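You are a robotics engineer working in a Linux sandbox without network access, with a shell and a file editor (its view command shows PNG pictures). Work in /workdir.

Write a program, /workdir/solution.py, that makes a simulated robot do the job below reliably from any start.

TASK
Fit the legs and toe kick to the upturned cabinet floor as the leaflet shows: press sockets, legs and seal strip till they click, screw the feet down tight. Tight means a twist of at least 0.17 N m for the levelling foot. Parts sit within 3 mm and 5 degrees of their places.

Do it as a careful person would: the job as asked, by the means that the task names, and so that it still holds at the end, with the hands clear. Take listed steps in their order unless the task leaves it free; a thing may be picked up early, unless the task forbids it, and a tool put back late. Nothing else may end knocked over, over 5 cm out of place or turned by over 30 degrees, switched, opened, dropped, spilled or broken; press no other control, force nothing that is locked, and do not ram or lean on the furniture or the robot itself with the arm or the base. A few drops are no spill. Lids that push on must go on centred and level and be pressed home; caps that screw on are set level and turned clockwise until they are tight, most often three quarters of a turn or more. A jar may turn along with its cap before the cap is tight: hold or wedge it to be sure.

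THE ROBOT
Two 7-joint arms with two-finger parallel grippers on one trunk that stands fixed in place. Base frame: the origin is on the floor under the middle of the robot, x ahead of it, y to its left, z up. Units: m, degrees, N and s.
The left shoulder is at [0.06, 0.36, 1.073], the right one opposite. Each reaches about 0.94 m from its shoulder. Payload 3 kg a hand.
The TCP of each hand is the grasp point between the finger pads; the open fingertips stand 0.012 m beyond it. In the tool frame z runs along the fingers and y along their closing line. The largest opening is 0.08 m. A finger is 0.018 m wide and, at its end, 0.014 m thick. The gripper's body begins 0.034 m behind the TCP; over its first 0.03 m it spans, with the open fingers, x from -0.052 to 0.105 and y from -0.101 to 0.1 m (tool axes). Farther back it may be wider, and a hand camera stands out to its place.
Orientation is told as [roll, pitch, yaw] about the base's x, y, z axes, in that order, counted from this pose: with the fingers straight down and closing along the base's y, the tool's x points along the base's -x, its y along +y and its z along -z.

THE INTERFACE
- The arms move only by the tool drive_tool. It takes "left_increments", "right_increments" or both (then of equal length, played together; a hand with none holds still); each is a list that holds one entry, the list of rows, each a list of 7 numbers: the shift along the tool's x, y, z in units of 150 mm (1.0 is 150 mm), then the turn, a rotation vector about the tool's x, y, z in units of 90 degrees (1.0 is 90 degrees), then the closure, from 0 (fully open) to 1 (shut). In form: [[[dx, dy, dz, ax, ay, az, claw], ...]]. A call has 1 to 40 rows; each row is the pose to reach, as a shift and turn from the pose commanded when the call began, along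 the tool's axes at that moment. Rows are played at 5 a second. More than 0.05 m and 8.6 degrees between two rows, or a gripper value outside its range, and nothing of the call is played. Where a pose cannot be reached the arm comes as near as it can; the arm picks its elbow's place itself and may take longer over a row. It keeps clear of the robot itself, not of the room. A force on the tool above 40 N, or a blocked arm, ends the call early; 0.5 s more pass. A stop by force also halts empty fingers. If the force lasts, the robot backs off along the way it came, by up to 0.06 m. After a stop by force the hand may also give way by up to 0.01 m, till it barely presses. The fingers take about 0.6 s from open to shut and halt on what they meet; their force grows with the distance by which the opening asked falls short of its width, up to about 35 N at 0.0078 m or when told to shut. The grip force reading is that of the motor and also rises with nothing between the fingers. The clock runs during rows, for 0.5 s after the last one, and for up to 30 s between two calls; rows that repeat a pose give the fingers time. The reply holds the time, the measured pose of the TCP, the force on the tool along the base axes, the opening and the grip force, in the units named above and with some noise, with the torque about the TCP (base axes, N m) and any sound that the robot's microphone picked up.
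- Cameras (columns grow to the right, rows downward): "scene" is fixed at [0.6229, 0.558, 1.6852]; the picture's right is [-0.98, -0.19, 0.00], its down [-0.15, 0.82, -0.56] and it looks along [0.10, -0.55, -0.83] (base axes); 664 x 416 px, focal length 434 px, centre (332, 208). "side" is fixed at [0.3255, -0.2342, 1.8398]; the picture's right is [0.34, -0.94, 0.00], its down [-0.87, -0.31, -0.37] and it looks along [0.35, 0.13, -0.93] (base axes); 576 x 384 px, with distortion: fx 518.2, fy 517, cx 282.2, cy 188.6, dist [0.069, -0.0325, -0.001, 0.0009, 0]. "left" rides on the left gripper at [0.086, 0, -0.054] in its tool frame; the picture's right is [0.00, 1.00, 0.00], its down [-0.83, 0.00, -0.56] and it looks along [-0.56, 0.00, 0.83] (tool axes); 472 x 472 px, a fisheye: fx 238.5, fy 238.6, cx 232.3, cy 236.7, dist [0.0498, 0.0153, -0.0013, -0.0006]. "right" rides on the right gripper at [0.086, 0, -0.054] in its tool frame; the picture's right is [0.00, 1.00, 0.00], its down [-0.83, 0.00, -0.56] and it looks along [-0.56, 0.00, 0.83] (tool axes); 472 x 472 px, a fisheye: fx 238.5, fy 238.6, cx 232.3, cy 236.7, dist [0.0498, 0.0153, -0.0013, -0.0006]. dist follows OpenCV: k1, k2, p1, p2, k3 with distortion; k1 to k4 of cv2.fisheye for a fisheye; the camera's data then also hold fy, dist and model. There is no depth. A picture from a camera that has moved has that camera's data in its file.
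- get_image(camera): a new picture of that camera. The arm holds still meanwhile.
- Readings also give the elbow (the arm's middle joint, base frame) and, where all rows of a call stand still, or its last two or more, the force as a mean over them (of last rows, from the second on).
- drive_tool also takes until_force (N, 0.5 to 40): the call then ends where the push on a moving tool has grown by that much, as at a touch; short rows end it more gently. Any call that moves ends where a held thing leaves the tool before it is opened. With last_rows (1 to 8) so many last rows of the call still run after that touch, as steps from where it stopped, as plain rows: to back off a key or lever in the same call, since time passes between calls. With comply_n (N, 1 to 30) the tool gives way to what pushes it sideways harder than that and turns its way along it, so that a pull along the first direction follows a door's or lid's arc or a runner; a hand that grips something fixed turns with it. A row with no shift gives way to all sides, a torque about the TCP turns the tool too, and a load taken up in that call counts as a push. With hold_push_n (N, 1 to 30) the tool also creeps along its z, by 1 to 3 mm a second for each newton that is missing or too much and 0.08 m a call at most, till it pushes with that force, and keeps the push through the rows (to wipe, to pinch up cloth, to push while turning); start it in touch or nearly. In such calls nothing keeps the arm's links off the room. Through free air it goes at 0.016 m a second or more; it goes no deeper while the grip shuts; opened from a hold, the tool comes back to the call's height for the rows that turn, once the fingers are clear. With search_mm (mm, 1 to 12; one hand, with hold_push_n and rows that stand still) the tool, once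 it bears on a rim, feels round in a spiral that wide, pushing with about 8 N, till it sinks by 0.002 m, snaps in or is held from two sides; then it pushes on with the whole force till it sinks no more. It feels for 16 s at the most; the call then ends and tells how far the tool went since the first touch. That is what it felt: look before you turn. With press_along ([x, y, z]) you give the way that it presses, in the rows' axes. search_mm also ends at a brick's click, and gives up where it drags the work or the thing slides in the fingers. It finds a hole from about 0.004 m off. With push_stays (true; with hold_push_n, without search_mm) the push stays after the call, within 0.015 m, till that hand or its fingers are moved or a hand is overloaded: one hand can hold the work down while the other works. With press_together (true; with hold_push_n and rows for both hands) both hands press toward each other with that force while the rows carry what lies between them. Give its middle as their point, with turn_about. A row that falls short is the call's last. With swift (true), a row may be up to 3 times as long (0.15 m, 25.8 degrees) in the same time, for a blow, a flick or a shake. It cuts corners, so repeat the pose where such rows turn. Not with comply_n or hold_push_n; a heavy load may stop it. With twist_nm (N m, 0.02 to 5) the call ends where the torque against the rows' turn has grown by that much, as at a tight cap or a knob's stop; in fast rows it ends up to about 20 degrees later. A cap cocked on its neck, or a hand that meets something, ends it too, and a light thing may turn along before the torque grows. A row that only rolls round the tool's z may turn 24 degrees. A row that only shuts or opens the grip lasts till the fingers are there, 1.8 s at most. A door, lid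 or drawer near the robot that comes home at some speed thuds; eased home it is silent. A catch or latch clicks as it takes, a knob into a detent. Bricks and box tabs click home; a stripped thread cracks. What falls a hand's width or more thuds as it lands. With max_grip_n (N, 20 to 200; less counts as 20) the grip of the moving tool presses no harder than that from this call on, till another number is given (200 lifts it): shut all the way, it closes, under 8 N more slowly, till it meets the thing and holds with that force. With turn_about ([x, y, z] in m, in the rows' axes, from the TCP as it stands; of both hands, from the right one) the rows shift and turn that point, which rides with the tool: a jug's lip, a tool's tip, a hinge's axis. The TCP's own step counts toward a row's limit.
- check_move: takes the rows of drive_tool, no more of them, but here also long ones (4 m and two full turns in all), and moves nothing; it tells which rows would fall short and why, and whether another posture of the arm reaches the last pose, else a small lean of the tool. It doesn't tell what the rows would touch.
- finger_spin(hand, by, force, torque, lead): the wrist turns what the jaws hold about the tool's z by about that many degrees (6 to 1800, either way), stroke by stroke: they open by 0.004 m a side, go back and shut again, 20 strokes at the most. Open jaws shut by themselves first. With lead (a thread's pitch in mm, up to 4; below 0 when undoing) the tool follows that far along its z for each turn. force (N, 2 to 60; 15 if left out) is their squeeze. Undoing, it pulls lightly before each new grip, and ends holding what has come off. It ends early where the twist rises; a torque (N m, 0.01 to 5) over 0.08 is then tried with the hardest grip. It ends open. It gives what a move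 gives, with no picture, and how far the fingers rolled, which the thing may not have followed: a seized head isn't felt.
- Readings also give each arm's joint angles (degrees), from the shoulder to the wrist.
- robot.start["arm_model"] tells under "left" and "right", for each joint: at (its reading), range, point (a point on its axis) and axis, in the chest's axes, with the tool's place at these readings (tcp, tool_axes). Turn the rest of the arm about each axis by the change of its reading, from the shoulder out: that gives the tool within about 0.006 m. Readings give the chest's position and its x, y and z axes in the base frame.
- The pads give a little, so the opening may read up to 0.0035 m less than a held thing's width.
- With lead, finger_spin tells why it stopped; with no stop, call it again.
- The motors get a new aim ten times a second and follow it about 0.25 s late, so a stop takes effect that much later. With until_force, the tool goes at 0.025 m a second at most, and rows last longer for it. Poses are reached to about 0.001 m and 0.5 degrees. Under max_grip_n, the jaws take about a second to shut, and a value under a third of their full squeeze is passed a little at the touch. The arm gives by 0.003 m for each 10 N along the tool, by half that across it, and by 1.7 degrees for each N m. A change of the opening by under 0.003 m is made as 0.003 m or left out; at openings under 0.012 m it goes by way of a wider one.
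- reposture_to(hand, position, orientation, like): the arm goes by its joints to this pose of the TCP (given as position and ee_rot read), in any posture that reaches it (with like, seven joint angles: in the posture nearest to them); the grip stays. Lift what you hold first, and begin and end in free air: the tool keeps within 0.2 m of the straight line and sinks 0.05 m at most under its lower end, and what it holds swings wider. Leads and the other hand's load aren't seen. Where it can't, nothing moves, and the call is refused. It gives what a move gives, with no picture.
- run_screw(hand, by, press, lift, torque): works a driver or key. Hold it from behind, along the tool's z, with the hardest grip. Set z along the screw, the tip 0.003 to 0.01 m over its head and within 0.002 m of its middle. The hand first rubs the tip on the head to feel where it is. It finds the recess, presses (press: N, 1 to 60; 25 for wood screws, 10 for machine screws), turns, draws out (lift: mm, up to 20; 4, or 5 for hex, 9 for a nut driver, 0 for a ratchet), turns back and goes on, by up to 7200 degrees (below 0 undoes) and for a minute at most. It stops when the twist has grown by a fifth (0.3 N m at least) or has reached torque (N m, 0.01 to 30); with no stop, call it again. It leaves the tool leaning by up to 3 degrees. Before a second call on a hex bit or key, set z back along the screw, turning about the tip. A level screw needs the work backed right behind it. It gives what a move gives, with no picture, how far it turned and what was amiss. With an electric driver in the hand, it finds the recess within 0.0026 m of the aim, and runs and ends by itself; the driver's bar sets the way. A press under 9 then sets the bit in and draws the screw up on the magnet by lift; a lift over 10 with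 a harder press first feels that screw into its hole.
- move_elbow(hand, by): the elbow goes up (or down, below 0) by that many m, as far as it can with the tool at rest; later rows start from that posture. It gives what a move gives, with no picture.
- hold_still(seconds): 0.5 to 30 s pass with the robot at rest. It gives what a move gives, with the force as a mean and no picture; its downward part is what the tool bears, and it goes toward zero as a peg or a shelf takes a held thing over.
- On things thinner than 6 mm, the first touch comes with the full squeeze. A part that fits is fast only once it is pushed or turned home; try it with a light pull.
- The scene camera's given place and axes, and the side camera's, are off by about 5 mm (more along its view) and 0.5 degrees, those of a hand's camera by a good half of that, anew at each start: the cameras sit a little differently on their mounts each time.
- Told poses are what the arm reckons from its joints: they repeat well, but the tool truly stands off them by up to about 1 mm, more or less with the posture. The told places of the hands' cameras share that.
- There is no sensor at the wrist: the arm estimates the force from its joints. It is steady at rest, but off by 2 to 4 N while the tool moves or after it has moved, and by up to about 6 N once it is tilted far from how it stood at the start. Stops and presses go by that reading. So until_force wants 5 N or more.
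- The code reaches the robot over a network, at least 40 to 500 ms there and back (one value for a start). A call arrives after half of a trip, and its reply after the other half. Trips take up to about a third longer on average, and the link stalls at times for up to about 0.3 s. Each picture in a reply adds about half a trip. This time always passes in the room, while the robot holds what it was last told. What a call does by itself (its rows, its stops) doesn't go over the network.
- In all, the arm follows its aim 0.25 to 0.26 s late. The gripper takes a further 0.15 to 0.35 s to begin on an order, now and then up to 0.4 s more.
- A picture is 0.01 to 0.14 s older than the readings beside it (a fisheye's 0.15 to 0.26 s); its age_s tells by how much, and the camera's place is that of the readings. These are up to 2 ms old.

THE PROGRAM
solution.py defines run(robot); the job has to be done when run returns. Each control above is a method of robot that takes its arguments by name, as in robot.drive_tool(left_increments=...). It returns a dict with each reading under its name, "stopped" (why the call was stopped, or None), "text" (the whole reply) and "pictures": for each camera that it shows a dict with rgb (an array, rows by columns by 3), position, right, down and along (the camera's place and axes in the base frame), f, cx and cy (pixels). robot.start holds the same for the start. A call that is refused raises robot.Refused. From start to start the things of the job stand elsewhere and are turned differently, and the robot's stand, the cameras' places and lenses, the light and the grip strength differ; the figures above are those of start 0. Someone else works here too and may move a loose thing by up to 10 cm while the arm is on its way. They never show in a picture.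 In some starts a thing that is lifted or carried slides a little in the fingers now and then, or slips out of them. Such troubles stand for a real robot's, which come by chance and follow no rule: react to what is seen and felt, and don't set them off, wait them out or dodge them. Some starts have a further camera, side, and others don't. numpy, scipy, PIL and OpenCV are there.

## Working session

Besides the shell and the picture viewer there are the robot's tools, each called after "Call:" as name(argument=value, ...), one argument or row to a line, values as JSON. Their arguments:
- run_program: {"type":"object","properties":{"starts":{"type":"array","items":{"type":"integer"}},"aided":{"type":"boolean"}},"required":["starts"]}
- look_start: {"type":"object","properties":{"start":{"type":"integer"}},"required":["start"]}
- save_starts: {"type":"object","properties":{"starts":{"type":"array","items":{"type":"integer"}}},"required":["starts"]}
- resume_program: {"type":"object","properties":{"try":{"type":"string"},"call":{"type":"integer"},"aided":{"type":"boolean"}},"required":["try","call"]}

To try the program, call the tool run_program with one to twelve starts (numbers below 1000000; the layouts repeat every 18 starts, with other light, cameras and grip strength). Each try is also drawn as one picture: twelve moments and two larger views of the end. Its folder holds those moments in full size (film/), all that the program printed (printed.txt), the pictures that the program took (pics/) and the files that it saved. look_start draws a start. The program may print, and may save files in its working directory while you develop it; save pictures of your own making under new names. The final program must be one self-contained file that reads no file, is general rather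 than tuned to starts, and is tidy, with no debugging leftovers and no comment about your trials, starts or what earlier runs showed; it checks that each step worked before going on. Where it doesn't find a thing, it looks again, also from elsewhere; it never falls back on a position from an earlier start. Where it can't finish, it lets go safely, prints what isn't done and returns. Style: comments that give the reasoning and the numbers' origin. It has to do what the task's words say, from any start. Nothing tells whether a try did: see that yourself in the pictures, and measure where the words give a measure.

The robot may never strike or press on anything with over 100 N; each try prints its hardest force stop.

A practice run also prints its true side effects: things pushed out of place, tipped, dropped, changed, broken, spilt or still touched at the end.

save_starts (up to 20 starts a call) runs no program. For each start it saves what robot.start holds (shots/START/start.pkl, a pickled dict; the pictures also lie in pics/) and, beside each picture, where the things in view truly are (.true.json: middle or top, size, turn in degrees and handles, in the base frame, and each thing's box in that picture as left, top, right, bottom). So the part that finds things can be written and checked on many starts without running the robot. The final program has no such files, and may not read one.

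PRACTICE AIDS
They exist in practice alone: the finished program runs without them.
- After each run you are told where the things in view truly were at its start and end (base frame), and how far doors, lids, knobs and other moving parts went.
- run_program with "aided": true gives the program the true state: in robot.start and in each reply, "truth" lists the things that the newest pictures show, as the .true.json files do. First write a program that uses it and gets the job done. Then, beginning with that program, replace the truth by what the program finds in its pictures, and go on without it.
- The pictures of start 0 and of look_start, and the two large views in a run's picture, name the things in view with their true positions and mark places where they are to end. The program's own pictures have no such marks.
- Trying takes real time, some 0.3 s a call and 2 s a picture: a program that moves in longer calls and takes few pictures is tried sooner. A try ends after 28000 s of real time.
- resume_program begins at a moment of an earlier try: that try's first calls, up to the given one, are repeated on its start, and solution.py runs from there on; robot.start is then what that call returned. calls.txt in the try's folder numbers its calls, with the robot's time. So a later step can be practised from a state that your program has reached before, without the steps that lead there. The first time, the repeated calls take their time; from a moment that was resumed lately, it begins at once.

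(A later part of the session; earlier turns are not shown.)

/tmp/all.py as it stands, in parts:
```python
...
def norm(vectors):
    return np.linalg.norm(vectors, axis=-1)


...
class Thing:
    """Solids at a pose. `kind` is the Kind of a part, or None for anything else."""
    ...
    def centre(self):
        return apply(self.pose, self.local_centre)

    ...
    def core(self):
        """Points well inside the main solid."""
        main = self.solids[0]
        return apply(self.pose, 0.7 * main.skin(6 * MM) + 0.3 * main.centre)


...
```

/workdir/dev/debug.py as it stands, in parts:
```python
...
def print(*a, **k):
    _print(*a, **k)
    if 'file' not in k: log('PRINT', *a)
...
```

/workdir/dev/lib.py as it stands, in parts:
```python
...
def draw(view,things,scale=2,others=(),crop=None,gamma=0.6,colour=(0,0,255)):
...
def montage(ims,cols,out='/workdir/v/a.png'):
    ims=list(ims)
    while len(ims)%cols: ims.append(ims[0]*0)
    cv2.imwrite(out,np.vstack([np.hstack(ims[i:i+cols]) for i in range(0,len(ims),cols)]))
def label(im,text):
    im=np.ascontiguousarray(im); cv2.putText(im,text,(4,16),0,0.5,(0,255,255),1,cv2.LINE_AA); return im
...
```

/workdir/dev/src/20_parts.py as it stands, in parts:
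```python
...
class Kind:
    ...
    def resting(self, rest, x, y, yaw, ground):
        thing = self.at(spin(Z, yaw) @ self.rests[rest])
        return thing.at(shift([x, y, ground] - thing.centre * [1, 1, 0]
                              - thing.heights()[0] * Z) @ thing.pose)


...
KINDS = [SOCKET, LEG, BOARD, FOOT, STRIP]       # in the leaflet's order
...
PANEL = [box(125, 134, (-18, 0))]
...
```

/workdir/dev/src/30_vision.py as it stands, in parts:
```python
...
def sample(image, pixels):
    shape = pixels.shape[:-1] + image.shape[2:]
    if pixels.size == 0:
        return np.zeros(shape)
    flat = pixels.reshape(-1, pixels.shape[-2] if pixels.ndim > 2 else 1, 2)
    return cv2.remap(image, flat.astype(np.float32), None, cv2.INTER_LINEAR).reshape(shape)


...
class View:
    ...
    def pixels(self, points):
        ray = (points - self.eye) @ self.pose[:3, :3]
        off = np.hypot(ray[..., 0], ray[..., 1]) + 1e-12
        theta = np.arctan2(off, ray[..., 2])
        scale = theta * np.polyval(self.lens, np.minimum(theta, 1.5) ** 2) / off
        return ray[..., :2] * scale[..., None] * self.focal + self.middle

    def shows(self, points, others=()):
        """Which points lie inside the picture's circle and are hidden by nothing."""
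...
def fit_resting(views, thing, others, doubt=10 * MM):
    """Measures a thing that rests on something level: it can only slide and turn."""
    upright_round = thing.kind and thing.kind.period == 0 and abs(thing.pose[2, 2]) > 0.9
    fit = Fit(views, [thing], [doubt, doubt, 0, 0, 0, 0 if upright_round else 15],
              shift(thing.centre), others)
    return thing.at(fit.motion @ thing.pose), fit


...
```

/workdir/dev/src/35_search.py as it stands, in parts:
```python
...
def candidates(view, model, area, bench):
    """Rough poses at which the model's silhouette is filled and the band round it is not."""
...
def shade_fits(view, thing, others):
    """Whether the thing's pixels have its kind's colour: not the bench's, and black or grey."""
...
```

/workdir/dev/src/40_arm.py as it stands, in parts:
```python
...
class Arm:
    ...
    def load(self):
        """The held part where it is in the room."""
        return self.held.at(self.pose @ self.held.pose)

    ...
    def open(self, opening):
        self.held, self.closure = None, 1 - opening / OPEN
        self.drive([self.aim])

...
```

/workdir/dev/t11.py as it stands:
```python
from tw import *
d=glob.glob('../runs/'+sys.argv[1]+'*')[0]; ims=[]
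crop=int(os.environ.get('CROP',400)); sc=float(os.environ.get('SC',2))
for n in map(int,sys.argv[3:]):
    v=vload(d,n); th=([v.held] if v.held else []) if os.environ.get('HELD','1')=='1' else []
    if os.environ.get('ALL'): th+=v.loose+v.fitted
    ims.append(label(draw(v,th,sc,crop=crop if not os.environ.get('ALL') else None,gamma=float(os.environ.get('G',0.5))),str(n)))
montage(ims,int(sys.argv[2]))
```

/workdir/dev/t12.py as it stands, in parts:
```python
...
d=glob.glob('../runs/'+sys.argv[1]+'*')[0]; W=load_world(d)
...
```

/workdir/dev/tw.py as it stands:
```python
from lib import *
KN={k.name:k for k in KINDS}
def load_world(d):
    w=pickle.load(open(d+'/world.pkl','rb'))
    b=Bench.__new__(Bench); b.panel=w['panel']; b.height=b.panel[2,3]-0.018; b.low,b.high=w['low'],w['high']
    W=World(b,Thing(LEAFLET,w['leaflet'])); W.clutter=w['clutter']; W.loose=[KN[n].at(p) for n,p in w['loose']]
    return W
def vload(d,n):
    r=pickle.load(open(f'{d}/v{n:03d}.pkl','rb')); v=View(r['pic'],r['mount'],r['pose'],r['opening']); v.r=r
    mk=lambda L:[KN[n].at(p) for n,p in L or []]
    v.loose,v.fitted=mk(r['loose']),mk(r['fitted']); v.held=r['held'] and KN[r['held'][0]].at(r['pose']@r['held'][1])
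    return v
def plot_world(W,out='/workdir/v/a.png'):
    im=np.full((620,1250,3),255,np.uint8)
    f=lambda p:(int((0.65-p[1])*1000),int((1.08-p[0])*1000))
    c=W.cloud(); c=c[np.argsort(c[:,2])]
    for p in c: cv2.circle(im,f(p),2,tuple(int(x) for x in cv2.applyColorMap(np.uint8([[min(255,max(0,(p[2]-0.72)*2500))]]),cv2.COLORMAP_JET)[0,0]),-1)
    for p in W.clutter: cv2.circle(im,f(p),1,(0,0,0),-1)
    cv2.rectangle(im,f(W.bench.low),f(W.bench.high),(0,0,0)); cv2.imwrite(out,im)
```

Call:
run_program(
  starts=[0,1],
  aided=true,
)

```text
start 0: the program ran to its end; ended at 782 s after 451 calls; force stops 2, the hardest at 43 N; side effects: none; picture: runs/026_start0/film.png
truly, at the start (base frame, m): toe kick board middle [0.692, -0.389, 0.76], turned 180.0 degrees; leg socket middle [0.612, 0.118, 0.74], turned 137.0 degrees; leg socket middle [0.781, 0.343, 0.74], turned -28.0 degrees; leg socket middle [0.708, 0.124, 0.74], turned 65.0 degrees; leg socket middle [0.925, 0.328, 0.74], turned -129.0 degrees; cabinet leg middle [0.706, 0.285, 0.736], turned -97.0 degrees; cabinet leg middle [0.811, 0.249, 0.736], turned 162.0 degrees; cabinet leg middle [0.917, 0.25, 0.736], turned 176.0 degrees; cabinet leg middle [0.606, 0.234, 0.736], turned 99.0 degrees; levelling foot middle [0.583, -0.266, 0.736], turned -176.0 degrees; levelling foot middle [0.652, -0.294, 0.736], turned -93.0 degrees; levelling foot middle [0.784, -0.295, 0.736], turned 34.0 degrees; levelling foot middle [0.891, -0.347, 0.736], turned -23.0 degrees; floor seal strip middle [0.7, -0.488, 0.73], turned 171.0 degrees; cabinet floor panel middle [0.688, -0.085, 0.729], turned -90.0 degrees
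truly, at the end (base frame, m): toe kick board middle [0.63, -0.084, 0.778], turned -90.0 degrees; leg socket middle [0.772, 0.011, 0.748], turned -180.0 degrees; leg socket middle [0.642, 0.01, 0.748], turned -90.0 degrees; leg socket middle [0.772, -0.179, 0.748], turned 90.0 degrees; leg socket middle [0.642, -0.18, 0.748], turned -180.0 degrees; cabinet leg middle [0.772, 0.011, 0.783], turned 46.0 degrees; cabinet leg middle [0.772, -0.179, 0.783], turned 60.0 degrees; cabinet leg middle [0.642, -0.18, 0.783], turned 75.0 degrees; cabinet leg middle [0.642, 0.01, 0.783], turned -76.0 degrees; levelling foot middle [0.583, -0.266, 0.736], turned -176.0 degrees; levelling foot middle [0.652, -0.294, 0.736], turned -93.0 degrees; levelling foot middle [0.772, 0.011, 0.832], turned 64.0 degrees; levelling foot middle [0.891, -0.347, 0.736], turned -23.0 degrees; floor seal strip middle [0.7, -0.488, 0.73], turned 171.0 degrees; cabinet leg leaflet middle [0.934, -0.025, 0.853], turned -90.0 degrees; door plank middle [0.655, 0.578, 0.732], turned 0.0 degrees
Trouble: the leg did not click.
Trouble: the leg did not click.
Trouble: no free way for the right arm.
Trouble: no free way for the right arm.
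Trouble: no free way for the right arm.
Trouble: no free way for the right arm.
Trouble: no free way for the right arm.
Trouble: no free way for the right arm.
Trouble: no free way for the right arm.
Trouble: no free way for the right arm.
Trouble: no free way for the right arm.
Trouble: no free way for the right arm.
Trouble: no free way for the right arm.
Trouble: no free way for the right arm.
Trouble: no free way for the right arm.
Trouble: no free way for the right arm.
Trouble: no free way for the right arm.
Trouble: no free way for the right arm.
Trouble: no free way for the right arm.
Trouble: no free way for the right arm.
Trouble: no free way for the right arm.
Not done: foot, foot, foot, foot, seal strip.

start 1: the program ran to its end; ended at 1715 s after 975 calls; force stops 2, the hardest at 41 N; side effects: none; picture: runs/026_start1/film.png
truly, at the start (base frame, m): toe kick board middle [0.774, -0.394, 0.76], turned -179.0 degrees; leg socket middle [0.568, 0.317, 0.74], turned 157.0 degrees; leg socket middle [0.768, 0.133, 0.74], turned -166.0 degrees; leg socket middle [0.561, 0.198, 0.74], turned 110.0 degrees; leg socket middle [0.677, 0.357, 0.74], turned -87.0 degrees; cabinet leg middle [0.671, 0.221, 0.736], turned 48.0 degrees; cabinet leg middle [0.785, 0.236, 0.736], turned 95.0 degrees; cabinet leg middle [0.934, 0.252, 0.736], turned 170.0 degrees; cabinet leg middle [0.811, 0.355, 0.736], turned 75.0 degrees; levelling foot middle [0.571, -0.28, 0.736], turned -108.0 degrees; levelling foot middle [0.656, -0.285, 0.736], turned -73.0 degrees; levelling foot middle [0.742, -0.285, 0.736], turned -110.0 degrees; levelling foot middle [0.869, -0.288, 0.736], turned -110.0 degrees; floor seal strip middle [0.68, -0.502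, 0.73], turned 0.0 degrees; cabinet floor panel middle [0.688, -0.085, 0.729], turned -90.0 degrees
truly, at the end (base frame, m): toe kick board middle [0.628, -0.085, 0.778], turned -90.0 degrees; leg socket middle [0.772, 0.009, 0.748], turned -180.0 degrees; leg socket middle [0.642, 0.009, 0.748], turned -180.0 degrees; leg socket middle [0.772, -0.181, 0.748], turned 90.0 degrees; leg socket middle [0.642, -0.181, 0.748], turned -90.0 degrees; cabinet leg middle [0.772, 0.009, 0.783], turned 60.0 degrees; cabinet leg middle [0.642, 0.009, 0.783], turned 75.0 degrees; cabinet leg middle [0.642, -0.181, 0.783], turned 47.0 degrees; cabinet leg middle [0.772, -0.181, 0.783], turned 60.0 degrees; levelling foot middle [0.772, -0.181, 0.824], turned -4.0 degrees; levelling foot middle [0.642, 0.009, 0.824], turned 31.0 degrees; levelling foot middle [0.772, 0.009, 0.824], turned 26.0 degrees; levelling foot middle [0.642, -0.181, 0.824], turned 25.0 degrees; floor seal strip middle [0.603, -0.085, 0.818], turned 90.0 degrees; door plank middle [0.655, 0.578, 0.732], turned 0.0 degrees; door plank middle [0.655, 0.503, 0.732], turned 0.0 degrees
Trouble: the socket is not where it was.
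Trouble: the leg did not click.
Trouble: the leg did not click.
Trouble: no foot is in sight and in reach.
Trouble: no foot is in sight and in reach.
All parts are fitted.
```

```bash
cd /workdir/dev; ./L 026_start0 | grep -v "ADVANCE\|> choose\|> take\|> install\|> set_on\|sight_seat\|press_home\|back_off" | sed 's/  */ /g' | cut -c1-190 | head -120
```

```text
[ 0 0.0] > set_up
[ 69 94.5] found leg@[812.58 248.13 737.3 ] 0.99 | leg@[918.61 250.02 737.3 ] 0.99 | leg@[606.5 232.97 737.3 ] 0.97 | leg@[707.05 284.2 737.3 ] 0.97 | socket@[924.76 327.8 741.1 ] 0.96 | soc
[ 69 94.5] < set_up None 36.2s panel [687.64 -85.54 739.1 ] -0.08 drift [-0.24 0.46 -0.8 ] bench [ 0.51 -0.54] [1.03 0.61] clutter 1849 leg@[812.58 248.13 737.3 ] | leg@[918.61 250.02 737.3 
[ 69 94.5] < choose_grasp Grasp(left socket [612.34 116.7 741.1 ] [612.24 117.01 754.84] lean [-4.76 -1.54] yaw -72.0 cost 21) 1.3s 
[ 77 134.7] look 20 left HELD l socket err(tool) [ 1.1 -0.1 1.3] tilt 0 vs 0 yaw 0
[ 77 134.7] hold 20 socket moved [0.4 0.3 0.4] 0.1 sup 0.99
[ 80 138.1] look 21 left HELD l socket err(tool) [0.5 0.5 1.6] tilt 0 vs 0 yaw 0
[ 80 138.1] hold 21 socket moved [-0.1 0. 0.1] 0.0 sup 0.93
[ 81 141.6] < set_on [772.87 9.56 762.7 ] lean [-2.59 -4.38] yaw -29.7 0.3s z 764.4
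[ 85 148.9] < choose_grasp Grasp(right socket [707.9 124.01 741.1 ] [707.37 123.63 754.79] lean [ 5.81 -8.14] yaw 35.5 cost 29) 0.5s 
[ 97 166.7] look 23 right HELD r socket err(tool) [1.2 0.2 0.9] tilt 0 vs 0 yaw -0
[ 97 166.7] hold 23 socket moved [ 1.1 -0.2 0. ] 0.2 sup 0.92
[ 100 170.6] look 24 right HELD r socket err(tool) [-0.8 1.7 1.3] tilt 0 vs 0 yaw 0
[ 100 170.6] hold 24 socket moved [-0.1 0.1 0. ] 0.1 sup 0.85
[ 101 173.9] < set_on [ 773.81 -180.31 763.19] lean [ 8.54 -5.04] yaw 59.5 0.2s z 764.2
[ 106 181.8] < choose_grasp Grasp(left socket [781.69 341.54 741.1 ] [781.69 341.54 754.85] lean [0. 0.] yaw -13.5 cost 1) 0.3s 
[ 116 197.5] look 26 left HELD l socket err(tool) [ 1.2 -0.2 0.7] tilt 0 vs 0 yaw -0
[ 116 197.5] hold 26 socket moved [ 0.4 0.2 -0.5] 0.1 sup 0.73
[ 119 201.8] look 27 left HELD l socket err(tool) [ 1. -0. 0.6] tilt 0 vs 0 yaw -0
[ 119 201.8] hold 27 socket moved [ 0.2 0.1 -0.3] 0.1 sup 0.97
[ 120 205.6] < set_on [643.52 8.59 761.39] lean [0.08 0.14] yaw -74.0 0.2s z 763.6
[ 134 225.9] found 
[ 147 248.7] found 
[ 158 269.9] found leg@[918.13 249.67 737.3 ] 0.99
[ 158 269.9] < choose_grasp Grasp(left socket [926.11 327.44 741.1 ] [924.26 327.72 755.99] lean [ -4.46 -29.67] yaw -8.5 cost 49) 0.0s 
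[ 166 287.8] look 38 left HELD l socket err(tool) [-0.7 0.2 1.9] tilt 0 vs 0 yaw -0
[ 166 287.8] hold 38 socket moved [-0.4 -0.2 -0.1] 0.4 sup 0.85
[ 166 287.8] > lay_down left 3
[ 166 287.8] < choose_grasp Grasp(right socket [692.64 -95.54 759.1 ] [692.64 -95.54 772.85] lean [0. 0.] yaw 30.0 cost 1) 0.6s 
[ 174 303.3] < choose_grasp Grasp(right socket [692.64 -95.54 759.1 ] [692.64 -95.54 772.85] lean [0. 0.] yaw 30.0 cost 1) 0.5s 
[ 185 320.2] look 40 right HELD r socket err(tool) [0.5 0.3 0.3] tilt 0 vs 0 yaw -0
[ 185 320.2] hold 40 socket moved [ 0.2 0.1 -0.6] 0.1 sup 0.94
[ 187 322.5] look 41 right HELD r socket err(tool) [0.5 0.9 1.1] tilt 0 vs 0 yaw -0
[ 187 322.5] hold 41 socket moved [-0.1 -0.2 -0.2] 0.0 sup 0.99
[ 188 326.2] < set_on [ 644. -180.48 761.8 ] lean [-0.15 0.03] yaw 60.0 0.2s z 763.2
[ 192 333.1] < choose_grasp Grasp(left leg [706.65 283.87 737.3 ] [709.37 304.69 741.05] lean [0. 0.] yaw -97.5 cost 23) 5.7s 
[ 202 354.3] > hand_over left [688.06 -9.34 855.42] lean [-50. 0.] yaw -90.0 Grasp(right leg [688.06 -25.72 869.1 ] [688.06 -36.3 880.7 ] lean [50. 0.] yaw 90.0 cost 0)
[ 209 364.4] look 43 right HELD l leg err(tool) [ 0.2 -0.7 -0.4] tilt 40 vs 40 yaw 1
[ 209 364.4] hold 43 leg moved [-0.2 -0.5 -0.7] 0.1 sup 0.81
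[ 220 379.6] look 44 right HELD r leg err(tool) [ 0.7 0.3 -0.1] tilt 40 vs 40 yaw 1
[ 220 379.6] hold 44 leg moved [-2.5 -0.1 4. ] 0.3 sup 0.82
[ 223 383.6] look 45 right HELD r leg err(tool) [ 3.3 0.6 -3.9] tilt 1 vs 0 yaw 1
[ 223 383.6] hold 45 leg moved [ 1.7 0.1 -3.5] 4.0 sup 0.91
[ 225 385.1] look 46 right HELD r leg err(tool) [1.8 0.4 0.1] tilt 3 vs 0 yaw 1
[ 225 385.1] hold 46 leg moved [ 0.1 -0. -0.1] 0.1 sup 0.90
[ 226 389.5] < set_on [771.84 7.42 800.25] lean [10.07 -9.43] yaw 44.9 0.6s z 801.1
[ 230 396.2] < choose_grasp Grasp(left leg [811.28 249.32 737.3 ] [830.65 243.09 740.99] lean [-3.06 -9.52] yaw 162.2 cost 35) 2.3s 
[ 242 418.6] > hand_over left [687.71 -9.97 855.89] lean [-40. 0.] yaw -90.0 Grasp(right leg [687.71 -25.88 869.1 ] [687.71 -36. 881.17] lean [40. 0.] yaw 90.0 cost 0)
[ 251 432.0] look 48 right HELD l leg err(tool) [ 0.9 -0.8 0.2] tilt 40 vs 40 yaw 0
[ 251 432.0] hold 48 leg moved [ 0.6 -0.6 0.2] 0.4 sup 0.88
[ 260 445.0] look 49 right HELD r leg err(tool) [ 0.1 0.5 -0.1] tilt 40 vs 40 yaw -0
[ 260 445.0] hold 49 leg moved [-0.8 0.1 -0.4] 0.3 sup 0.79
[ 264 449.8] look 50 right HELD r leg err(tool) [1. 0.3 0.6] tilt 1 vs 0 yaw -0
[ 264 449.8] hold 50 leg moved [ 0.4 -0.2 -0.1] 0.3 sup 0.83
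[ 265 454.7] < set_on [ 772.63 -182.02 799.39] lean [0.19 0.29] yaw 60.1 0.4s z 800.5
[ 270 462.7] < choose_grasp Grasp(right leg [606.52 233.07 737.3 ] [610. 211.7 740.99] lean [9.87 1.61] yaw 99.3 cost 27) 1.2s 
[ 277 474.3] > hand_over right [ 686.73 -165.78 858.01] lean [50. 0.] yaw 90.0 Grasp(left leg [ 686.73 -146.82 869.1 ] [ 686.73 -134.76 879.22] lean [-50. 0.] yaw -90.0 cost 0)
[ 285 488.8] look 52 left HELD r leg err(tool) [-3.6 0. 1.3] tilt 50 vs 50 yaw -1
[ 285 488.8] hold 52 leg moved [-3.2 0. -0.2] 1.0 sup 0.74
[ 296 504.0] look 53 left HELD l leg err(tool) [ 1.1 -0.4 -0.4] tilt 50 vs 50 yaw -1
[ 296 504.0] hold 53 leg moved [-0.8 0.3 -0.2] 0.4 sup 0.97
[ 299 507.6] look 54 left HELD l leg err(tool) [ 2. -0.3 0.1] tilt 0 vs 0 yaw -0
[ 299 507.6] hold 54 leg moved [-3. 0.6 8.6] 4.0 sup 0.75
[ 302 510.1] look 55 left HELD l leg err(tool) [ 4.7 -1.1 -8.2] tilt 4 vs 0 yaw -0
[ 302 510.1] hold 55 leg moved [ 0.4 -0.1 9.1] 10.7 sup 0.74
[ 304 511.8] look 56 left HELD l leg err(tool) [ 3.6 -0.7 -17.2] tilt 15 vs 0 yaw -0
[ 304 511.8] hold 56 leg moved [ 0. -0. 0.] 0.1 sup 0.68
[ 305 516.7] < set_on [643.23 2.31 817.16] lean [14.49 3.96] yaw -74.7 1.2s z 818.6
[ 312 526.6] PRINT Trouble: the leg did not click.
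[ 315 529.5] look 57 left HELD l leg err(tool) [ 6.5 -1.1 -18.7] tilt 23 vs 0 yaw -1
[ 315 529.5] hold 57 leg moved [ 5. -0.7 -7. ] 11.2 sup 0.68
[ 317 531.2] look 58 left HELD l leg err(tool) [ 2.5 -0.3 -11.4] tilt 12 vs 0 yaw -1
[ 317 531.2] hold 58 leg moved [-0.1 0.1 -0.2] 0.1 sup 0.75
[ 319 546.2] < set_on [643.05 5.36 809.96] lean [3.79 0.76] yaw -74.8 0.8s z 811.1
[ 324 553.6] PRINT Trouble: the leg did not click.
[ 325 554.8] > lay_down left 2
[ 325 554.8] < choose_grasp Grasp(left leg [652.64 164.46 758.1 ] [652.64 164.46 773.85] lean [0. 0.] yaw -60.0 cost 0) 0.2s 
[ 329 564.1] < choose_grasp Grasp(left leg [652.64 164.46 758.1 ] [652.64 164.46 773.85] lean [0. 0.] yaw -60.0 cost 0) 0.2s 
[ 336 572.2] look 60 left HELD l leg err(tool) [ 0.9 -0. 1.3] tilt 1 vs 0 yaw -1
[ 336 572.2] hold 60 leg moved [-0.4 -0.1 -0.1] 0.6 sup 0.87
[ 339 575.5] look 61 left HELD l leg err(tool) [ 1.1 -0.4 1.5] tilt 0 vs 0 yaw -1
[ 339 575.5] hold 61 leg moved [-3. 0.6 9.1] 4.4 sup 0.76
[ 341 577.0] look 62 left HELD l leg err(tool) [ 4. -0.9 -7.9] tilt 4 vs 0 yaw -1
[ 341 577.0] hold 62 leg moved [ 0. 0. -0.] 0.1 sup 0.74
[ 343 597.5] < set_on [641.5 11.22 809.18] lean [4.56 0.55] yaw -74.6 0.9s z 800.1
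[ 347 604.2] < choose_grasp Grasp(left leg [917.03 249.99 737.3 ] [899.51 261.55 745.19] lean [-13.16 -30.99] yaw 171.0 cost 60) 2.8s 
[ 356 621.1] > lay_down left 3
[ 356 621.1] < choose_grasp Grasp(left leg [652.64 164.46 737.3 ] [642.14 182.65 741.05] lean [-0. 0.] yaw -60.0 cost 11) 0.8s 
[ 366 639.2] < choose_grasp Grasp(left leg [652.64 164.46 737.3 ] [642.14 182.65 741.05] lean [-0. 0.] yaw -60.0 cost 11) 0.8s 
[ 372 648.5] > hand_over left [686.68 -7.38 856.9 ] lean [-45. 0.] yaw -90.0 Grasp(right leg [686.68 -24.88 869.1 ] [686.68 -36.02 880.24] lean [45. 0.] yaw 90.0 cost 0)
[ 379 659.3] look 65 right HELD l leg err(tool) [ 0.7 -0.3 0.2] tilt 45 vs 45 yaw 20
[ 379 659.3] hold 65 leg moved [ 1.2 -0.3 -0.1] 0.6 sup 0.89
[ 390 673.9] look 66 right HELD r leg err(tool) [ 1.5 0.8 -0.1] tilt 45 vs 46 yaw 20
[ 390 673.9] hold 66 leg moved [-0.3 0.2 -0.4] 0.0 sup 0.84
[ 393 677.6] look 67 right HELD r leg err(tool) [1.8 0.7 0.2] tilt 0 vs 0 yaw 14
[ 393 677.6] hold 67 leg moved [ 0.8 -0. -0. ] 0.3 sup 0.73
[ 394 682.7] < set_on [ 642.85 -179.74 799.35] lean [ 0.31 -0.1 ] yaw 67.8 0.4s z 799.7
[ 398 689.2] < choose_grasp Grasp(right toe kick [ 693.18 -388.53 761.1 ] [ 693.22 -363.71 787.85] lean [0. 0.] yaw -0.1 cost 1) 0.2s 
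[ 407 701.1] look 69 right HELD r toe kick err(tool) [1.3 0.3 1.2] tilt 0 vs 0 yaw 0
[ 407 701.1] hold 69 toe kick moved [0.3 0.4 0.2] 0.7 sup 0.81
[ 411 709.9] look 70 right HELD r toe kick err(tool) [ 0. -0.2 1.1] tilt 1 vs 0 yaw -0
[ 411 709.9] hold 70 toe kick moved [-0. 0. 0.6] 0.6 sup 0.71
[ 412 718.6] < set_on [604.29 -84.47 806.05] lean [-0.78 -0.92] yaw 90.0 3.1s z 807.6
[ 414 721.2] < install None 3.1s 
[ 414 721.2] < choose_grasp Grasp(right foot [ 784.12 -295.92 737.1 ] [ 784.12 -295.92 750.85] lean [0. 0.] yaw 45.0 cost 18) 1.1s 
[ 422 732.6] look 72 right HELD r foot err(tool) [-1. 1.2 1.9] tilt 0 vs 0 yaw 34
[ 422 732.6] hold 72 foot moved [ 0.1 -0.1 -0.2] 0.2 sup 0.87
[ 428 741.9] look 73 right HELD r foot err(tool) [-2. -0.2 2.2] tilt 0 vs 0 yaw 34
[ 428 741.9] hold 73 foot moved [ 0.3 0. -0.5] 0.4 sup 0.79
[ 429 745.2] < set_on [772.58 9.9 838.04] lean [ 0.29 -0.5 ] yaw -150.3 0.7s z 849.4
[ 433 755.0] stroke 135 proud 9.5 twist 0.01
[ 433 755.0] > screw_down 0
[ 433 755.0] PRINT Trouble: no free way for the right arm.
[ 436 759.5] > screw_down 0
[ 436 759.5] PRINT Trouble: no free way for the right arm.
[ 439 764.0] > screw_down 0
[ 439 764.0] PRINT Trouble: no free way for the right arm.
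[ 441 767.1] > screw_down 0
[ 441 767.1] PRINT Trouble: no free way for the right arm.
[ 443 770.2] > screw_down 0
```

```bash
cd /workdir/dev; cat > B <<'EOF'
#!/bin/bash
# brief log
./L "$@" | grep -v "ADVANCE\|> choose\|> take\|> install\|> set_on\|sight_seat\|press_home\|back_off\|set_up" | sed 's/  */ /g' | cut -c1-${W:-170}
EOF
chmod +x B; ./B 026_start1 | grep -v "HELD\|hold .* moved \[ *-\?0\.[0-9]* *-\?0\.[0-9]* *-\?0\.[0-9]* *\]" | head -130; CROP=500 python3 t11.py 026_start0 4 44 45 53 54 60 61 66 67
```

```text
[ 69 95.8] found socket@[767.86 132.61 740. ] 0.94 | leg@[785.13 235.03 736.2 ] 0.91 | leg@[670.96 220.62 736.2 ] 0.90 | leg@[934.21 252.35 736.2 ] 0.88 | leg@[811.26 354
[ 77 136.3] found 
[ 87 151.5] found 
[ 95 162.5] found 
[ 108 182.3] found 
[ 116 193.0] found 
[ 126 207.0] found 
[ 126 207.0] < choose_grasp Grasp(left socket [567.5 314.82 740. ] [567.29 315.08 753.74] lean [-3.91 -3.11] yaw -51.5 cost 20) 1.2s 
[ 141 233.3] < set_on [771.54 10.53 761.11] lean [-2.52 -4.32] yaw -30.0 0.2s z 762.8
[ 145 240.2] < choose_grasp Grasp(right socket [560.83 197.36 740. ] [560.83 197.36 753.75] lean [0. 0.] yaw 78.5 cost 0) 0.6s 
[ 162 268.4] < set_on [ 772.52 -179.85 762.15] lean [ 0.03 -0.06] yaw 59.4 0.2s z 763.1
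[ 166 275.3] < choose_grasp Grasp(left socket [767.51 131.64 740. ] [767.51 131.64 753.75] lean [0. 0.] yaw -61.3 cost 0) 0.6s 
[ 181 316.3] < set_on [643.21 10.4 760.78] lean [-0.33 0.12] yaw -74.4 0.2s z 762.8
[ 186 324.8] < choose_grasp Grasp(left socket [676.34 357.12 740. ] [676.42 357.44 753.74] lean [-4.82 1.32] yaw -105.3 cost 24) 0.4s 
[ 189 328.7] PRINT Trouble: the socket is not where it was.
[ 200 343.3] found socket@[599.94 305.75 740. ] 0.90
[ 200 343.3] < choose_grasp Grasp(left socket [599.94 305.75 740. ] [599.7 305.97 753.74] lean [-3.34 -3.72] yaw -41.9 cost 20) 0.4s 
[ 212 365.3] < set_on [ 640.95 -180.8 761.38] lean [-3.7 -3.68] yaw -46.0 0.6s z 763.1
[ 216 372.4] < choose_grasp Grasp(left leg [670.21 220.8 736.2 ] [656.81 204.63 739.95] lean [0. 0.] yaw 50.4 cost 24) 5.4s 
[ 224 389.5] > hand_over left [685.9 -9.93 854.32] lean [-50. 0.] yaw -90.0 Grasp(right leg [685.9 -26.3 868. ] [685.9 -36.89 879.6 ] lean [50. 0.] yaw 90.0 cost 0)
[ 246 422.5] hold 55 leg moved [-3.2 -0.2 3.7] 1.3 sup 0.93
[ 249 426.3] hold 56 leg moved [ 3.1 0.2 -4.4] 0.6 sup 0.92
[ 252 432.5] < set_on [771.72 7.39 797.45] lean [10.33 -5.82] yaw 59.8 0.5s z 798.7
[ 257 440.9] < choose_grasp Grasp(left leg [811.12 355.78 736.2 ] [805.72 335.49 739.95] lean [0. 0.] yaw 75.1 cost 15) 0.7s 
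[ 268 459.4] > hand_over left [687.23 -9.94 855.8 ] lean [-45. 0.] yaw -90.0 Grasp(right leg [687.23 -27.45 868. ] [687.23 -38.58 879.14] lean [45. 0.] yaw 90.0 cost 0)
[ 290 491.9] hold 60 leg moved [-1.8 -0.1 0.1] 1.1 sup 0.94
[ 294 496.7] hold 61 leg moved [ 0.6 -0.1 10.5] 13.0 sup 0.71
[ 297 499.5] hold 62 leg moved [ 0.4 -0.3 2.2] 3.3 sup 0.73
[ 302 513.3] < set_on [ 774.63 -175.5 810.81] lean [-13.47 7.19] yaw 60.5 1.1s z 810.9
[ 306 520.2] PRINT Trouble: the leg did not click.
[ 311 537.8] < set_on [ 773.47 -174.46 811.06] lean [-14.7 3.63] yaw 74.6 0.4s z 811.1
[ 316 545.5] PRINT Trouble: the leg did not click.
[ 317 546.7] > lay_down right 1
[ 317 546.7] < choose_grasp Grasp(right leg [ 596.84 -415.46 757. ] [ 596.84 -415.46 772.75] lean [0. 0.] yaw 45.0 cost 0) 0.2s 
[ 322 557.7] < choose_grasp Grasp(right leg [ 596.84 -415.46 757. ] [ 596.84 -415.46 772.75] lean [0. 0.] yaw 45.0 cost 0) 0.2s 
[ 332 570.9] hold 67 leg moved [-1.6 -0.4 1.5] 2.0 sup 0.86
[ 335 577.2] < set_on [ 771.29 -183.28 800.86] lean [ 1.74 -0.82] yaw 60.0 0.9s z 800.4
[ 339 584.3] < choose_grasp Grasp(left leg [784.87 235.96 736.2 ] [786.6 215.03 739.95] lean [0. 0.] yaw 94.7 cost 23) 0.4s 
[ 350 601.2] > hand_over left [687.07 -8.68 855.8 ] lean [-45. 0.] yaw -90.0 Grasp(right leg [687.07 -26.18 868. ] [687.07 -37.32 879.14] lean [45. 0.] yaw 90.0 cost 0)
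[ 371 633.3] hold 71 leg moved [-1.8 -0.1 0.5] 1.5 sup 0.95
[ 375 641.7] < set_on [641.63 6.88 799.1 ] lean [ 1.78 -0.47] yaw 74.9 0.2s z 799.3
[ 379 649.0] < choose_grasp Grasp(left leg [933.65 252.03 736.2 ] [917.12 255.23 741.16] lean [-20.05 -40.62] yaw 160.2 cost 73) 3.4s 
[ 396 678.9] > lay_down left 3
[ 396 678.9] < choose_grasp Grasp(left leg [656.84 164.54 736.2 ] [675.03 175.04 739.95] lean [-0. -0.] yaw -150.0 cost 12) 0.7s 
[ 404 695.7] < choose_grasp Grasp(left leg [656.84 164.54 736.2 ] [675.03 175.04 739.95] lean [-0. -0.] yaw -150.0 cost 12) 0.7s 
[ 411 707.3] > hand_over left [685.73 -9.25 855.8 ] lean [-45. 0.] yaw -90.0 Grasp(right leg [685.73 -26.75 868. ] [685.73 -37.88 879.14] lean [45. 0.] yaw 90.0 cost 0)
[ 435 744.4] < set_on [ 642.02 -181.02 798.82] lean [ 0.07 -0.16] yaw 65.0 0.3s z 800.1
[ 440 752.5] < choose_grasp Grasp(right toe kick [ 774.56 -393.79 760. ] [ 774.26 -368.98 786.75] lean [0. 0.] yaw 0.7 cost 1) 0.2s 
[ 454 782.5] < set_on [603.64 -85.8 804.76] lean [-0.85 -1.03] yaw 90.1 3.1s z 805.2
[ 456 785.6] < install None 3.1s 
[ 456 785.6] < choose_grasp Grasp(right foot [ 741.87 -285.26 736. ] [ 741.87 -285.26 749.75] lean [0. 0.] yaw 45.0 cost 18) 1.2s 
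[ 470 808.0] < set_on [771.66 8.64 837.64] lean [ 0.01 -0.42] yaw -180.0 0.7s z 847.0
[ 475 821.7] stroke 255 proud 7.5 twist 0.00
[ 475 821.7] > screw_down 0
[ 489 851.2] stroke 255 proud 5.7 twist 0.04
[ 503 879.7] stroke 255 proud 3.7 twist 0.05
[ 517 908.1] stroke 255 proud 1.7 twist 0.00
[ 529 930.1] stroke 255 proud 1.7 twist 0.42
[ 530 931.6] < choose_grasp Grasp(right foot [ 571.43 -281.08 736. ] [ 571.43 -281.08 749.75] lean [0. 0.] yaw 60.0 cost 9) 0.5s 
[ 538 943.3] hold 85 foot moved [-0.2 -0.1 -1. ] 1.2 sup 0.97
[ 545 959.5] < set_on [ 771.88 -182.04 836.23] lean [-0.47 -0.96] yaw 164.6 0.7s z 846.7
[ 550 972.1] stroke 255 proud 8.0 twist 0.10
[ 550 972.1] > screw_down 1
[ 565 1002.8] stroke 255 proud 6.3 twist 0.07
[ 580 1032.6] stroke 255 proud 4.6 twist 0.03
[ 594 1060.9] stroke 255 proud 2.7 twist 0.07
[ 607 1084.0] stroke 255 proud 2.4 twist 0.64
[ 608 1085.5] < choose_grasp Grasp(right foot [ 655.23 -284.25 736. ] [ 655.23 -284.25 749.75] lean [0. 0.] yaw 75.0 cost 9) 0.3s 
[ 624 1117.6] < set_on [640.5 8.06 836.98] lean [ 0.04 -1.35] yaw 179.9 0.7s z 847.2
[ 629 1131.8] stroke 240 proud 7.7 twist 0.03
[ 629 1131.8] > screw_down 2
[ 644 1164.5] stroke 240 proud 5.9 twist 0.02
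[ 659 1193.8] stroke 240 proud 4.0 twist 0.06
[ 673 1221.8] stroke 240 proud 2.1 twist -0.06
[ 688 1247.3] stroke 240 proud 1.9 twist 0.49
[ 702 1268.0] found 
[ 715 1287.9] found 
[ 725 1302.1] found 
[ 735 1316.0] found 
[ 746 1331.7] found 
[ 756 1345.6] found 
[ 756 1345.6] PRINT Trouble: no foot is in sight and in reach.
[ 767 1361.4] found 
[ 777 1376.5] found foot@[ 856.81 -288.87 736. ] 0.60
[ 785 1387.7] found 
[ 799 1411.3] found 
[ 807 1421.8] found 
[ 817 1435.8] found 
[ 817 1435.8] PRINT Trouble: no foot is in sight and in reach.
[ 828 1450.7] found 
[ 839 1466.7] found 
[ 847 1477.8] found 
[ 860 1497.2] found 
[ 868 1507.8] found foot@[ 868.5 -290.32 736. ] 0.64
[ 878 1521.7] found foot@[ 867.55 -289.71 736. ] 0.84
[ 878 1521.7] < choose_grasp Grasp(right foot [ 867.55 -289.71 736. ] [ 867.09 -290.17 749.69] lean [ 7.07 -7.07] yaw 45.0 cost 47) 0.4s 
[ 893 1549.1] < set_on [ 642.11 -181.2 836.7 ] lean [0.15 9.44] yaw 179.7 0.9s z 847.9
[ 898 1564.5] stroke 255 proud 8.6 twist 0.02
[ 898 1564.5] > screw_down 3
[ 915 1600.4] stroke 255 proud 6.5 twist 0.05
[ 928 1627.7] stroke 255 proud 4.8 twist 0.01
[ 941 1655.6] stroke 255 proud 2.6 twist 0.04
[ 952 1676.5] stroke 255 proud 2.4 twist 0.29
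[ 953 1678.1] < choose_grasp Grasp(right seal strip [ 679.45 -501.42 730.5 ] [ 719.45 -501.22 734. ] lean [0. 0.] yaw 0.3 cost 11) 0.3s 
[ 962 1691.3] hold 148 seal strip moved [ 0. -0.2 -1. ] 0.5 sup 1.00
[ 968 1702.9] < set_on [602.87 -44.81 821.04] lean [0.4 0. ] yaw 89.4 1.1s z 822.8
[ 975 1714.8] PRINT All parts are fitted.
[ 975 1714.8] END cpu 113.54071228199999
```

View /workdir/v/a.png

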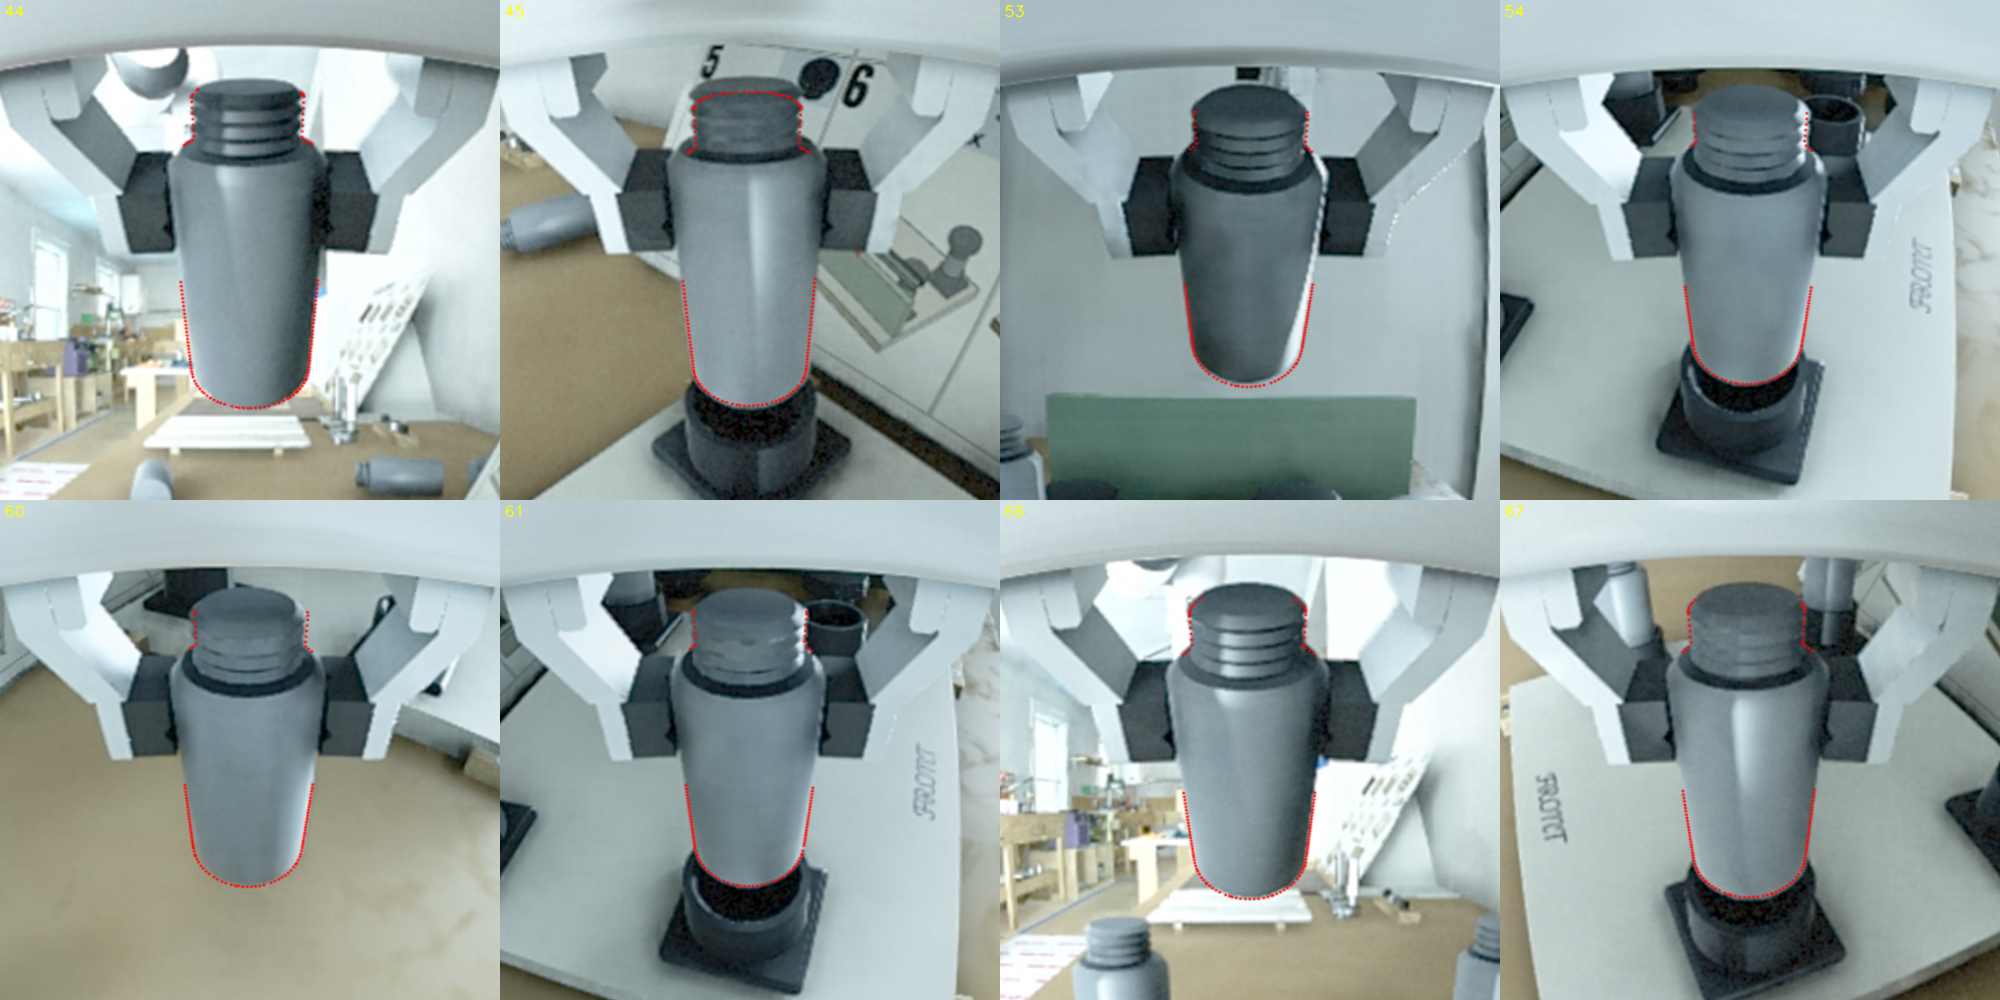

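```bash
cd /workdir/dev; cat t12.py; grep " look " ../runs/026_start1/log.txt | sed -n '1,22p' | awk '{printf "%s%s ", $4,$5}'; grep -n "look\|found" ../runs/026_start1/log.txt | awk -F'look' '/look/{printf "%s;", substr($2,1,6)} /found/{print "F"}' | tail -22; ls ../shots/0 ../shots/0/pics; python3 -c "
import json,glob
f=glob.glob('../shots/0/pics/*scene.true.json')[0]; d=json.load(open(f)); print(d if isinstance(d,dict) and 0 else [k for k in (d if isinstance(d,dict) else d[0])]); print(json.dumps(d)[:900])"
```

```text
from tw import *
d=glob.glob('../runs/'+sys.argv[1]+'*')[0]; W=load_world(d)
for n in map(int,sys.argv[2:]):
    v=vload(d,n); print('view',n,'bench',1,'body',v.rgb[-45:-15,170:300].mean((0,1)))
    for t in v.loose:
        others=[o for o in v.loose+v.fitted if o is not t]+[Thing(PANEL,W.panel),W.leaflet]
        f,fit=fit_resting([v],t,others); core=f.core(); core=core[v.shows(core,others)]
        if len(core)<5: continue
        px=v.pixels(core)
        print('  ',t.kind.name,t.centre.round(3),'seen %.2f sup %.2f'%(fit.seen,fit.support),'spread',(fit.spread[:2]*1e3).round(2),'shade',shade_fits(v,f,others),'share %.2f'%(np.median(sample(v.bright,px))/1),'warm',np.percentile(sample(v.warm,px),[50,70]).round(2),'green %.2f'%sample(v.green,px).mean(),'judge %.2f'%judge([v],t,others)[1])
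look0 look1 look2 look3 look4 look5 look6 look7 look8 look9 look10 look11 look12 look13 look14 look15 look16 look17 look18 look19 look20 look21  31 ri; 32 ri; 33 ri;F
 34 ri; 35 ri; 36 ri;F
 37 le; 38 le; 39 le; 40 ri; 41 ri; 42 ri; 43 le; 44 le; 45 le; 46 le; 47 le; 48 le; 49 le;F
 50 le; 51 le; 52 le; 53 le; 54 ri; 55 ri; 56 ri; 57 ri; 58 le; 59 ri; 60 ri; 61 ri; 62 ri; 63 ri; 64 ri; 65 ri; 66 ri; 67 ri; 68 ri; 69 le; 70 ri; 71 ri; 72 ri; 73 le; 74 le; 75 ri; 76 ri; 77 ri; 78 ri; 79 ri; 80 ri; 81 ri; 82 ri; 83 ri; 84 ri; 85 ri; 86 ri; 87 ri; 88 ri; 89 ri; 90 le; 91 le; 92 le;F
 93 ri; 94 ri; 95 ri;F
 96 le; 97 le; 98 le;F
 99 le; 100 l; 101 l;F
 102 r; 103 r; 104 r;F
 105 r; 106 r; 107 r;F
 108 r; 109 r; 110 r;F
 111 r; 112 r; 113 r;F
 114 r; 115 r; 116 r;F
 117 l; 118 l; 119 l;F
 120 l; 121 l; 122 l;F
 123 l; 124 l; 125 l;F
 126 l; 127 l; 128 l;F
 129 l; 130 l; 131 l;F
 132 l; 133 l; 134 l;F
 135 r; 136 r; 137 r;F
 138 r; 139 r; 140 r;F
 141 r; 142 r; 143 r;F
 144 r; 145 r; 146 r; 147 r; 148 r; 149 r;../shots/0:
pics
start.pkl

../shots/0/pics:
000_left.json
000_left.png
000_left.true.json
000_right.json
000_right.png
000_right.true.json
000_scene.json
000_scene.png
000_scene.true.json
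000_side.json
000_side.png
000_side.true.json
['time_s', 'things']
{"time_s": 0.0, "things": [{"name": "toe kick board", "centre": [0.692, -0.389, 0.76], "size": [0.268, 0.066, 0.08], "yaw": 180.0, "tilt": 0, "foot_top_z": [0.72, 0.8], "box": [324, 103, 417, 142]}, {"name": "leg socket", "centre": [0.612, 0.118, 0.74], "size": [0.052, 0.052, 0.04], "yaw": 137.0, "tilt": 0, "foot_top_z": [0.72, 0.76], "box": [358, 268, 388, 295]}, {"name": "leg socket", "centre": [0.781, 0.343, 0.74], "size": [0.052, 0.052, 0.04], "yaw": -28.0, "tilt": 0, "foot_top_z": [0.72, 0.76], "box": [263, 346, 296, 381]}, {"name": "leg socket", "centre": [0.708, 0.124, 0.74], "size": [0.052, 0.052, 0.04], "yaw": 65.0, "tilt": 0, "foot_top_z": [0.72, 0.76], "box": [318, 263, 347, 290]}, {"name": "leg socket", "centre": [0.925, 0.328, 0.74], "size": [0.052, 0.052, 0.04], "yaw": -129.0, "tilt": 0, "foot_top_z": [0.72, 0.76], "box": [201, 327, 233, 360]}, {"name": "cabinet leg", "cent
```

```bash
cd /workdir/dev; cat > t19.py <<'EOF'
from tw import *
# t19 run kind x y yaw views... : how a hypothetical resting part is judged per view
d=glob.glob('../runs/'+sys.argv[1]+'*')[0]; W=load_world(d); k=[k for k in KINDS if k.name.startswith(sys.argv[2])][0]
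t=k.resting(0,float(sys.argv[3]),float(sys.argv[4]),float(sys.argv[5]),W.bench.height); ims=[]
for n in map(int,sys.argv[6:]):
    v=vload(d,n); others=[o for o in (v.loose or W.loose)+v.fitted if norm(o.centre-t.centre)>0.02]+[Thing(PANEL,W.panel),W.leaflet]
    f,fit=fit_resting([v],t,others); core=f.core(); core=core[v.shows(core,others)]
    c=candidates(v,k.resting(0,0,0,0,W.bench.height),np.array([t.centre[:2]-0.04,t.centre[:2]+0.04]),W.bench)
    if len(core)>=5:
        px=v.pixels(core)
        print(n,'seen %.2f sup %.2f'%(fit.seen,fit.support),'moved',(f.centre-t.centre)*1000,'shade',shade_fits(v,f,others),'share %.2f'%(np.median(sample(v.bright,px))/1),'warm',np.percentile(sample(v.warm,px),[50,70]).round(2),'green %.2f'%sample(v.green,px).mean(),'cands',[(x.centre-t.centre)[:2].round(3) for x in c if norm(x.centre-t.centre)<0.03])
    ims.append(label(draw(v,[f],3,crop=400,gamma=0.6),str(n)))
montage(ims,5)
EOF
python3 t19.py 026_start1 foot 0.868 -0.289 0 7 8 9 102 103 104 105 106 107 143
```

```text
7 seen 0.97 sup 0.87 moved [-0.32  0.31  0.  ] shade True share 0.18 warm [-1.47 -1.43] green 0.00 cands []
8 seen 1.00 sup 0.87 moved [0.69 0.52 0.  ] shade True share 0.24 warm [-1.42 -1.39] green 0.00 cands []
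9 seen 1.00 sup 0.80 moved [0.81 0.28 0.  ] shade True share 0.27 warm [-1.37 -1.32] green 0.00 cands []
102 seen 0.54 sup 0.81 moved [-0.92 -0.44  0.  ] shade True share 0.08 warm [-1.56 -1.49] green 0.00 cands [array([-0.  , -0.01])]
103 seen 1.00 sup 0.86 moved [-0.19  0.21  0.  ] shade True share 0.13 warm [-1.4  -1.36] green 0.00 cands [array([-0.  , -0.01])]
104 seen 1.00 sup 0.83 moved [ 0.5  -0.35  0.  ] shade True share 0.12 warm [-1.44 -1.41] green 0.00 cands [array([-0.01, -0.02])]
105 seen 0.61 sup 0.95 moved [-0.38 -0.22  0.  ] shade True share 0.10 warm [-1.5  -1.42] green 0.00 cands [array([-0.01, -0.01])]
106 seen 1.00 sup 0.94 moved [0.61 0.64 0.  ] shade True share 0.13 warm [-1.44 -1.39] green 0.00 cands [array([-0.  , -0.01])]
107 seen 1.00 sup 0.73 moved [ 1.22 -1.36  0.  ] shade True share 0.13 warm [-1.41 -1.37] green 0.00 cands [array([-0.01, -0.02])]
143 seen 1.00 sup 0.75 moved [ 0.77 -1.16  0.  ] shade True share 0.11 warm [-1.44 -1.39] green 0.00 cands [array([-0.01, -0.02])]
```

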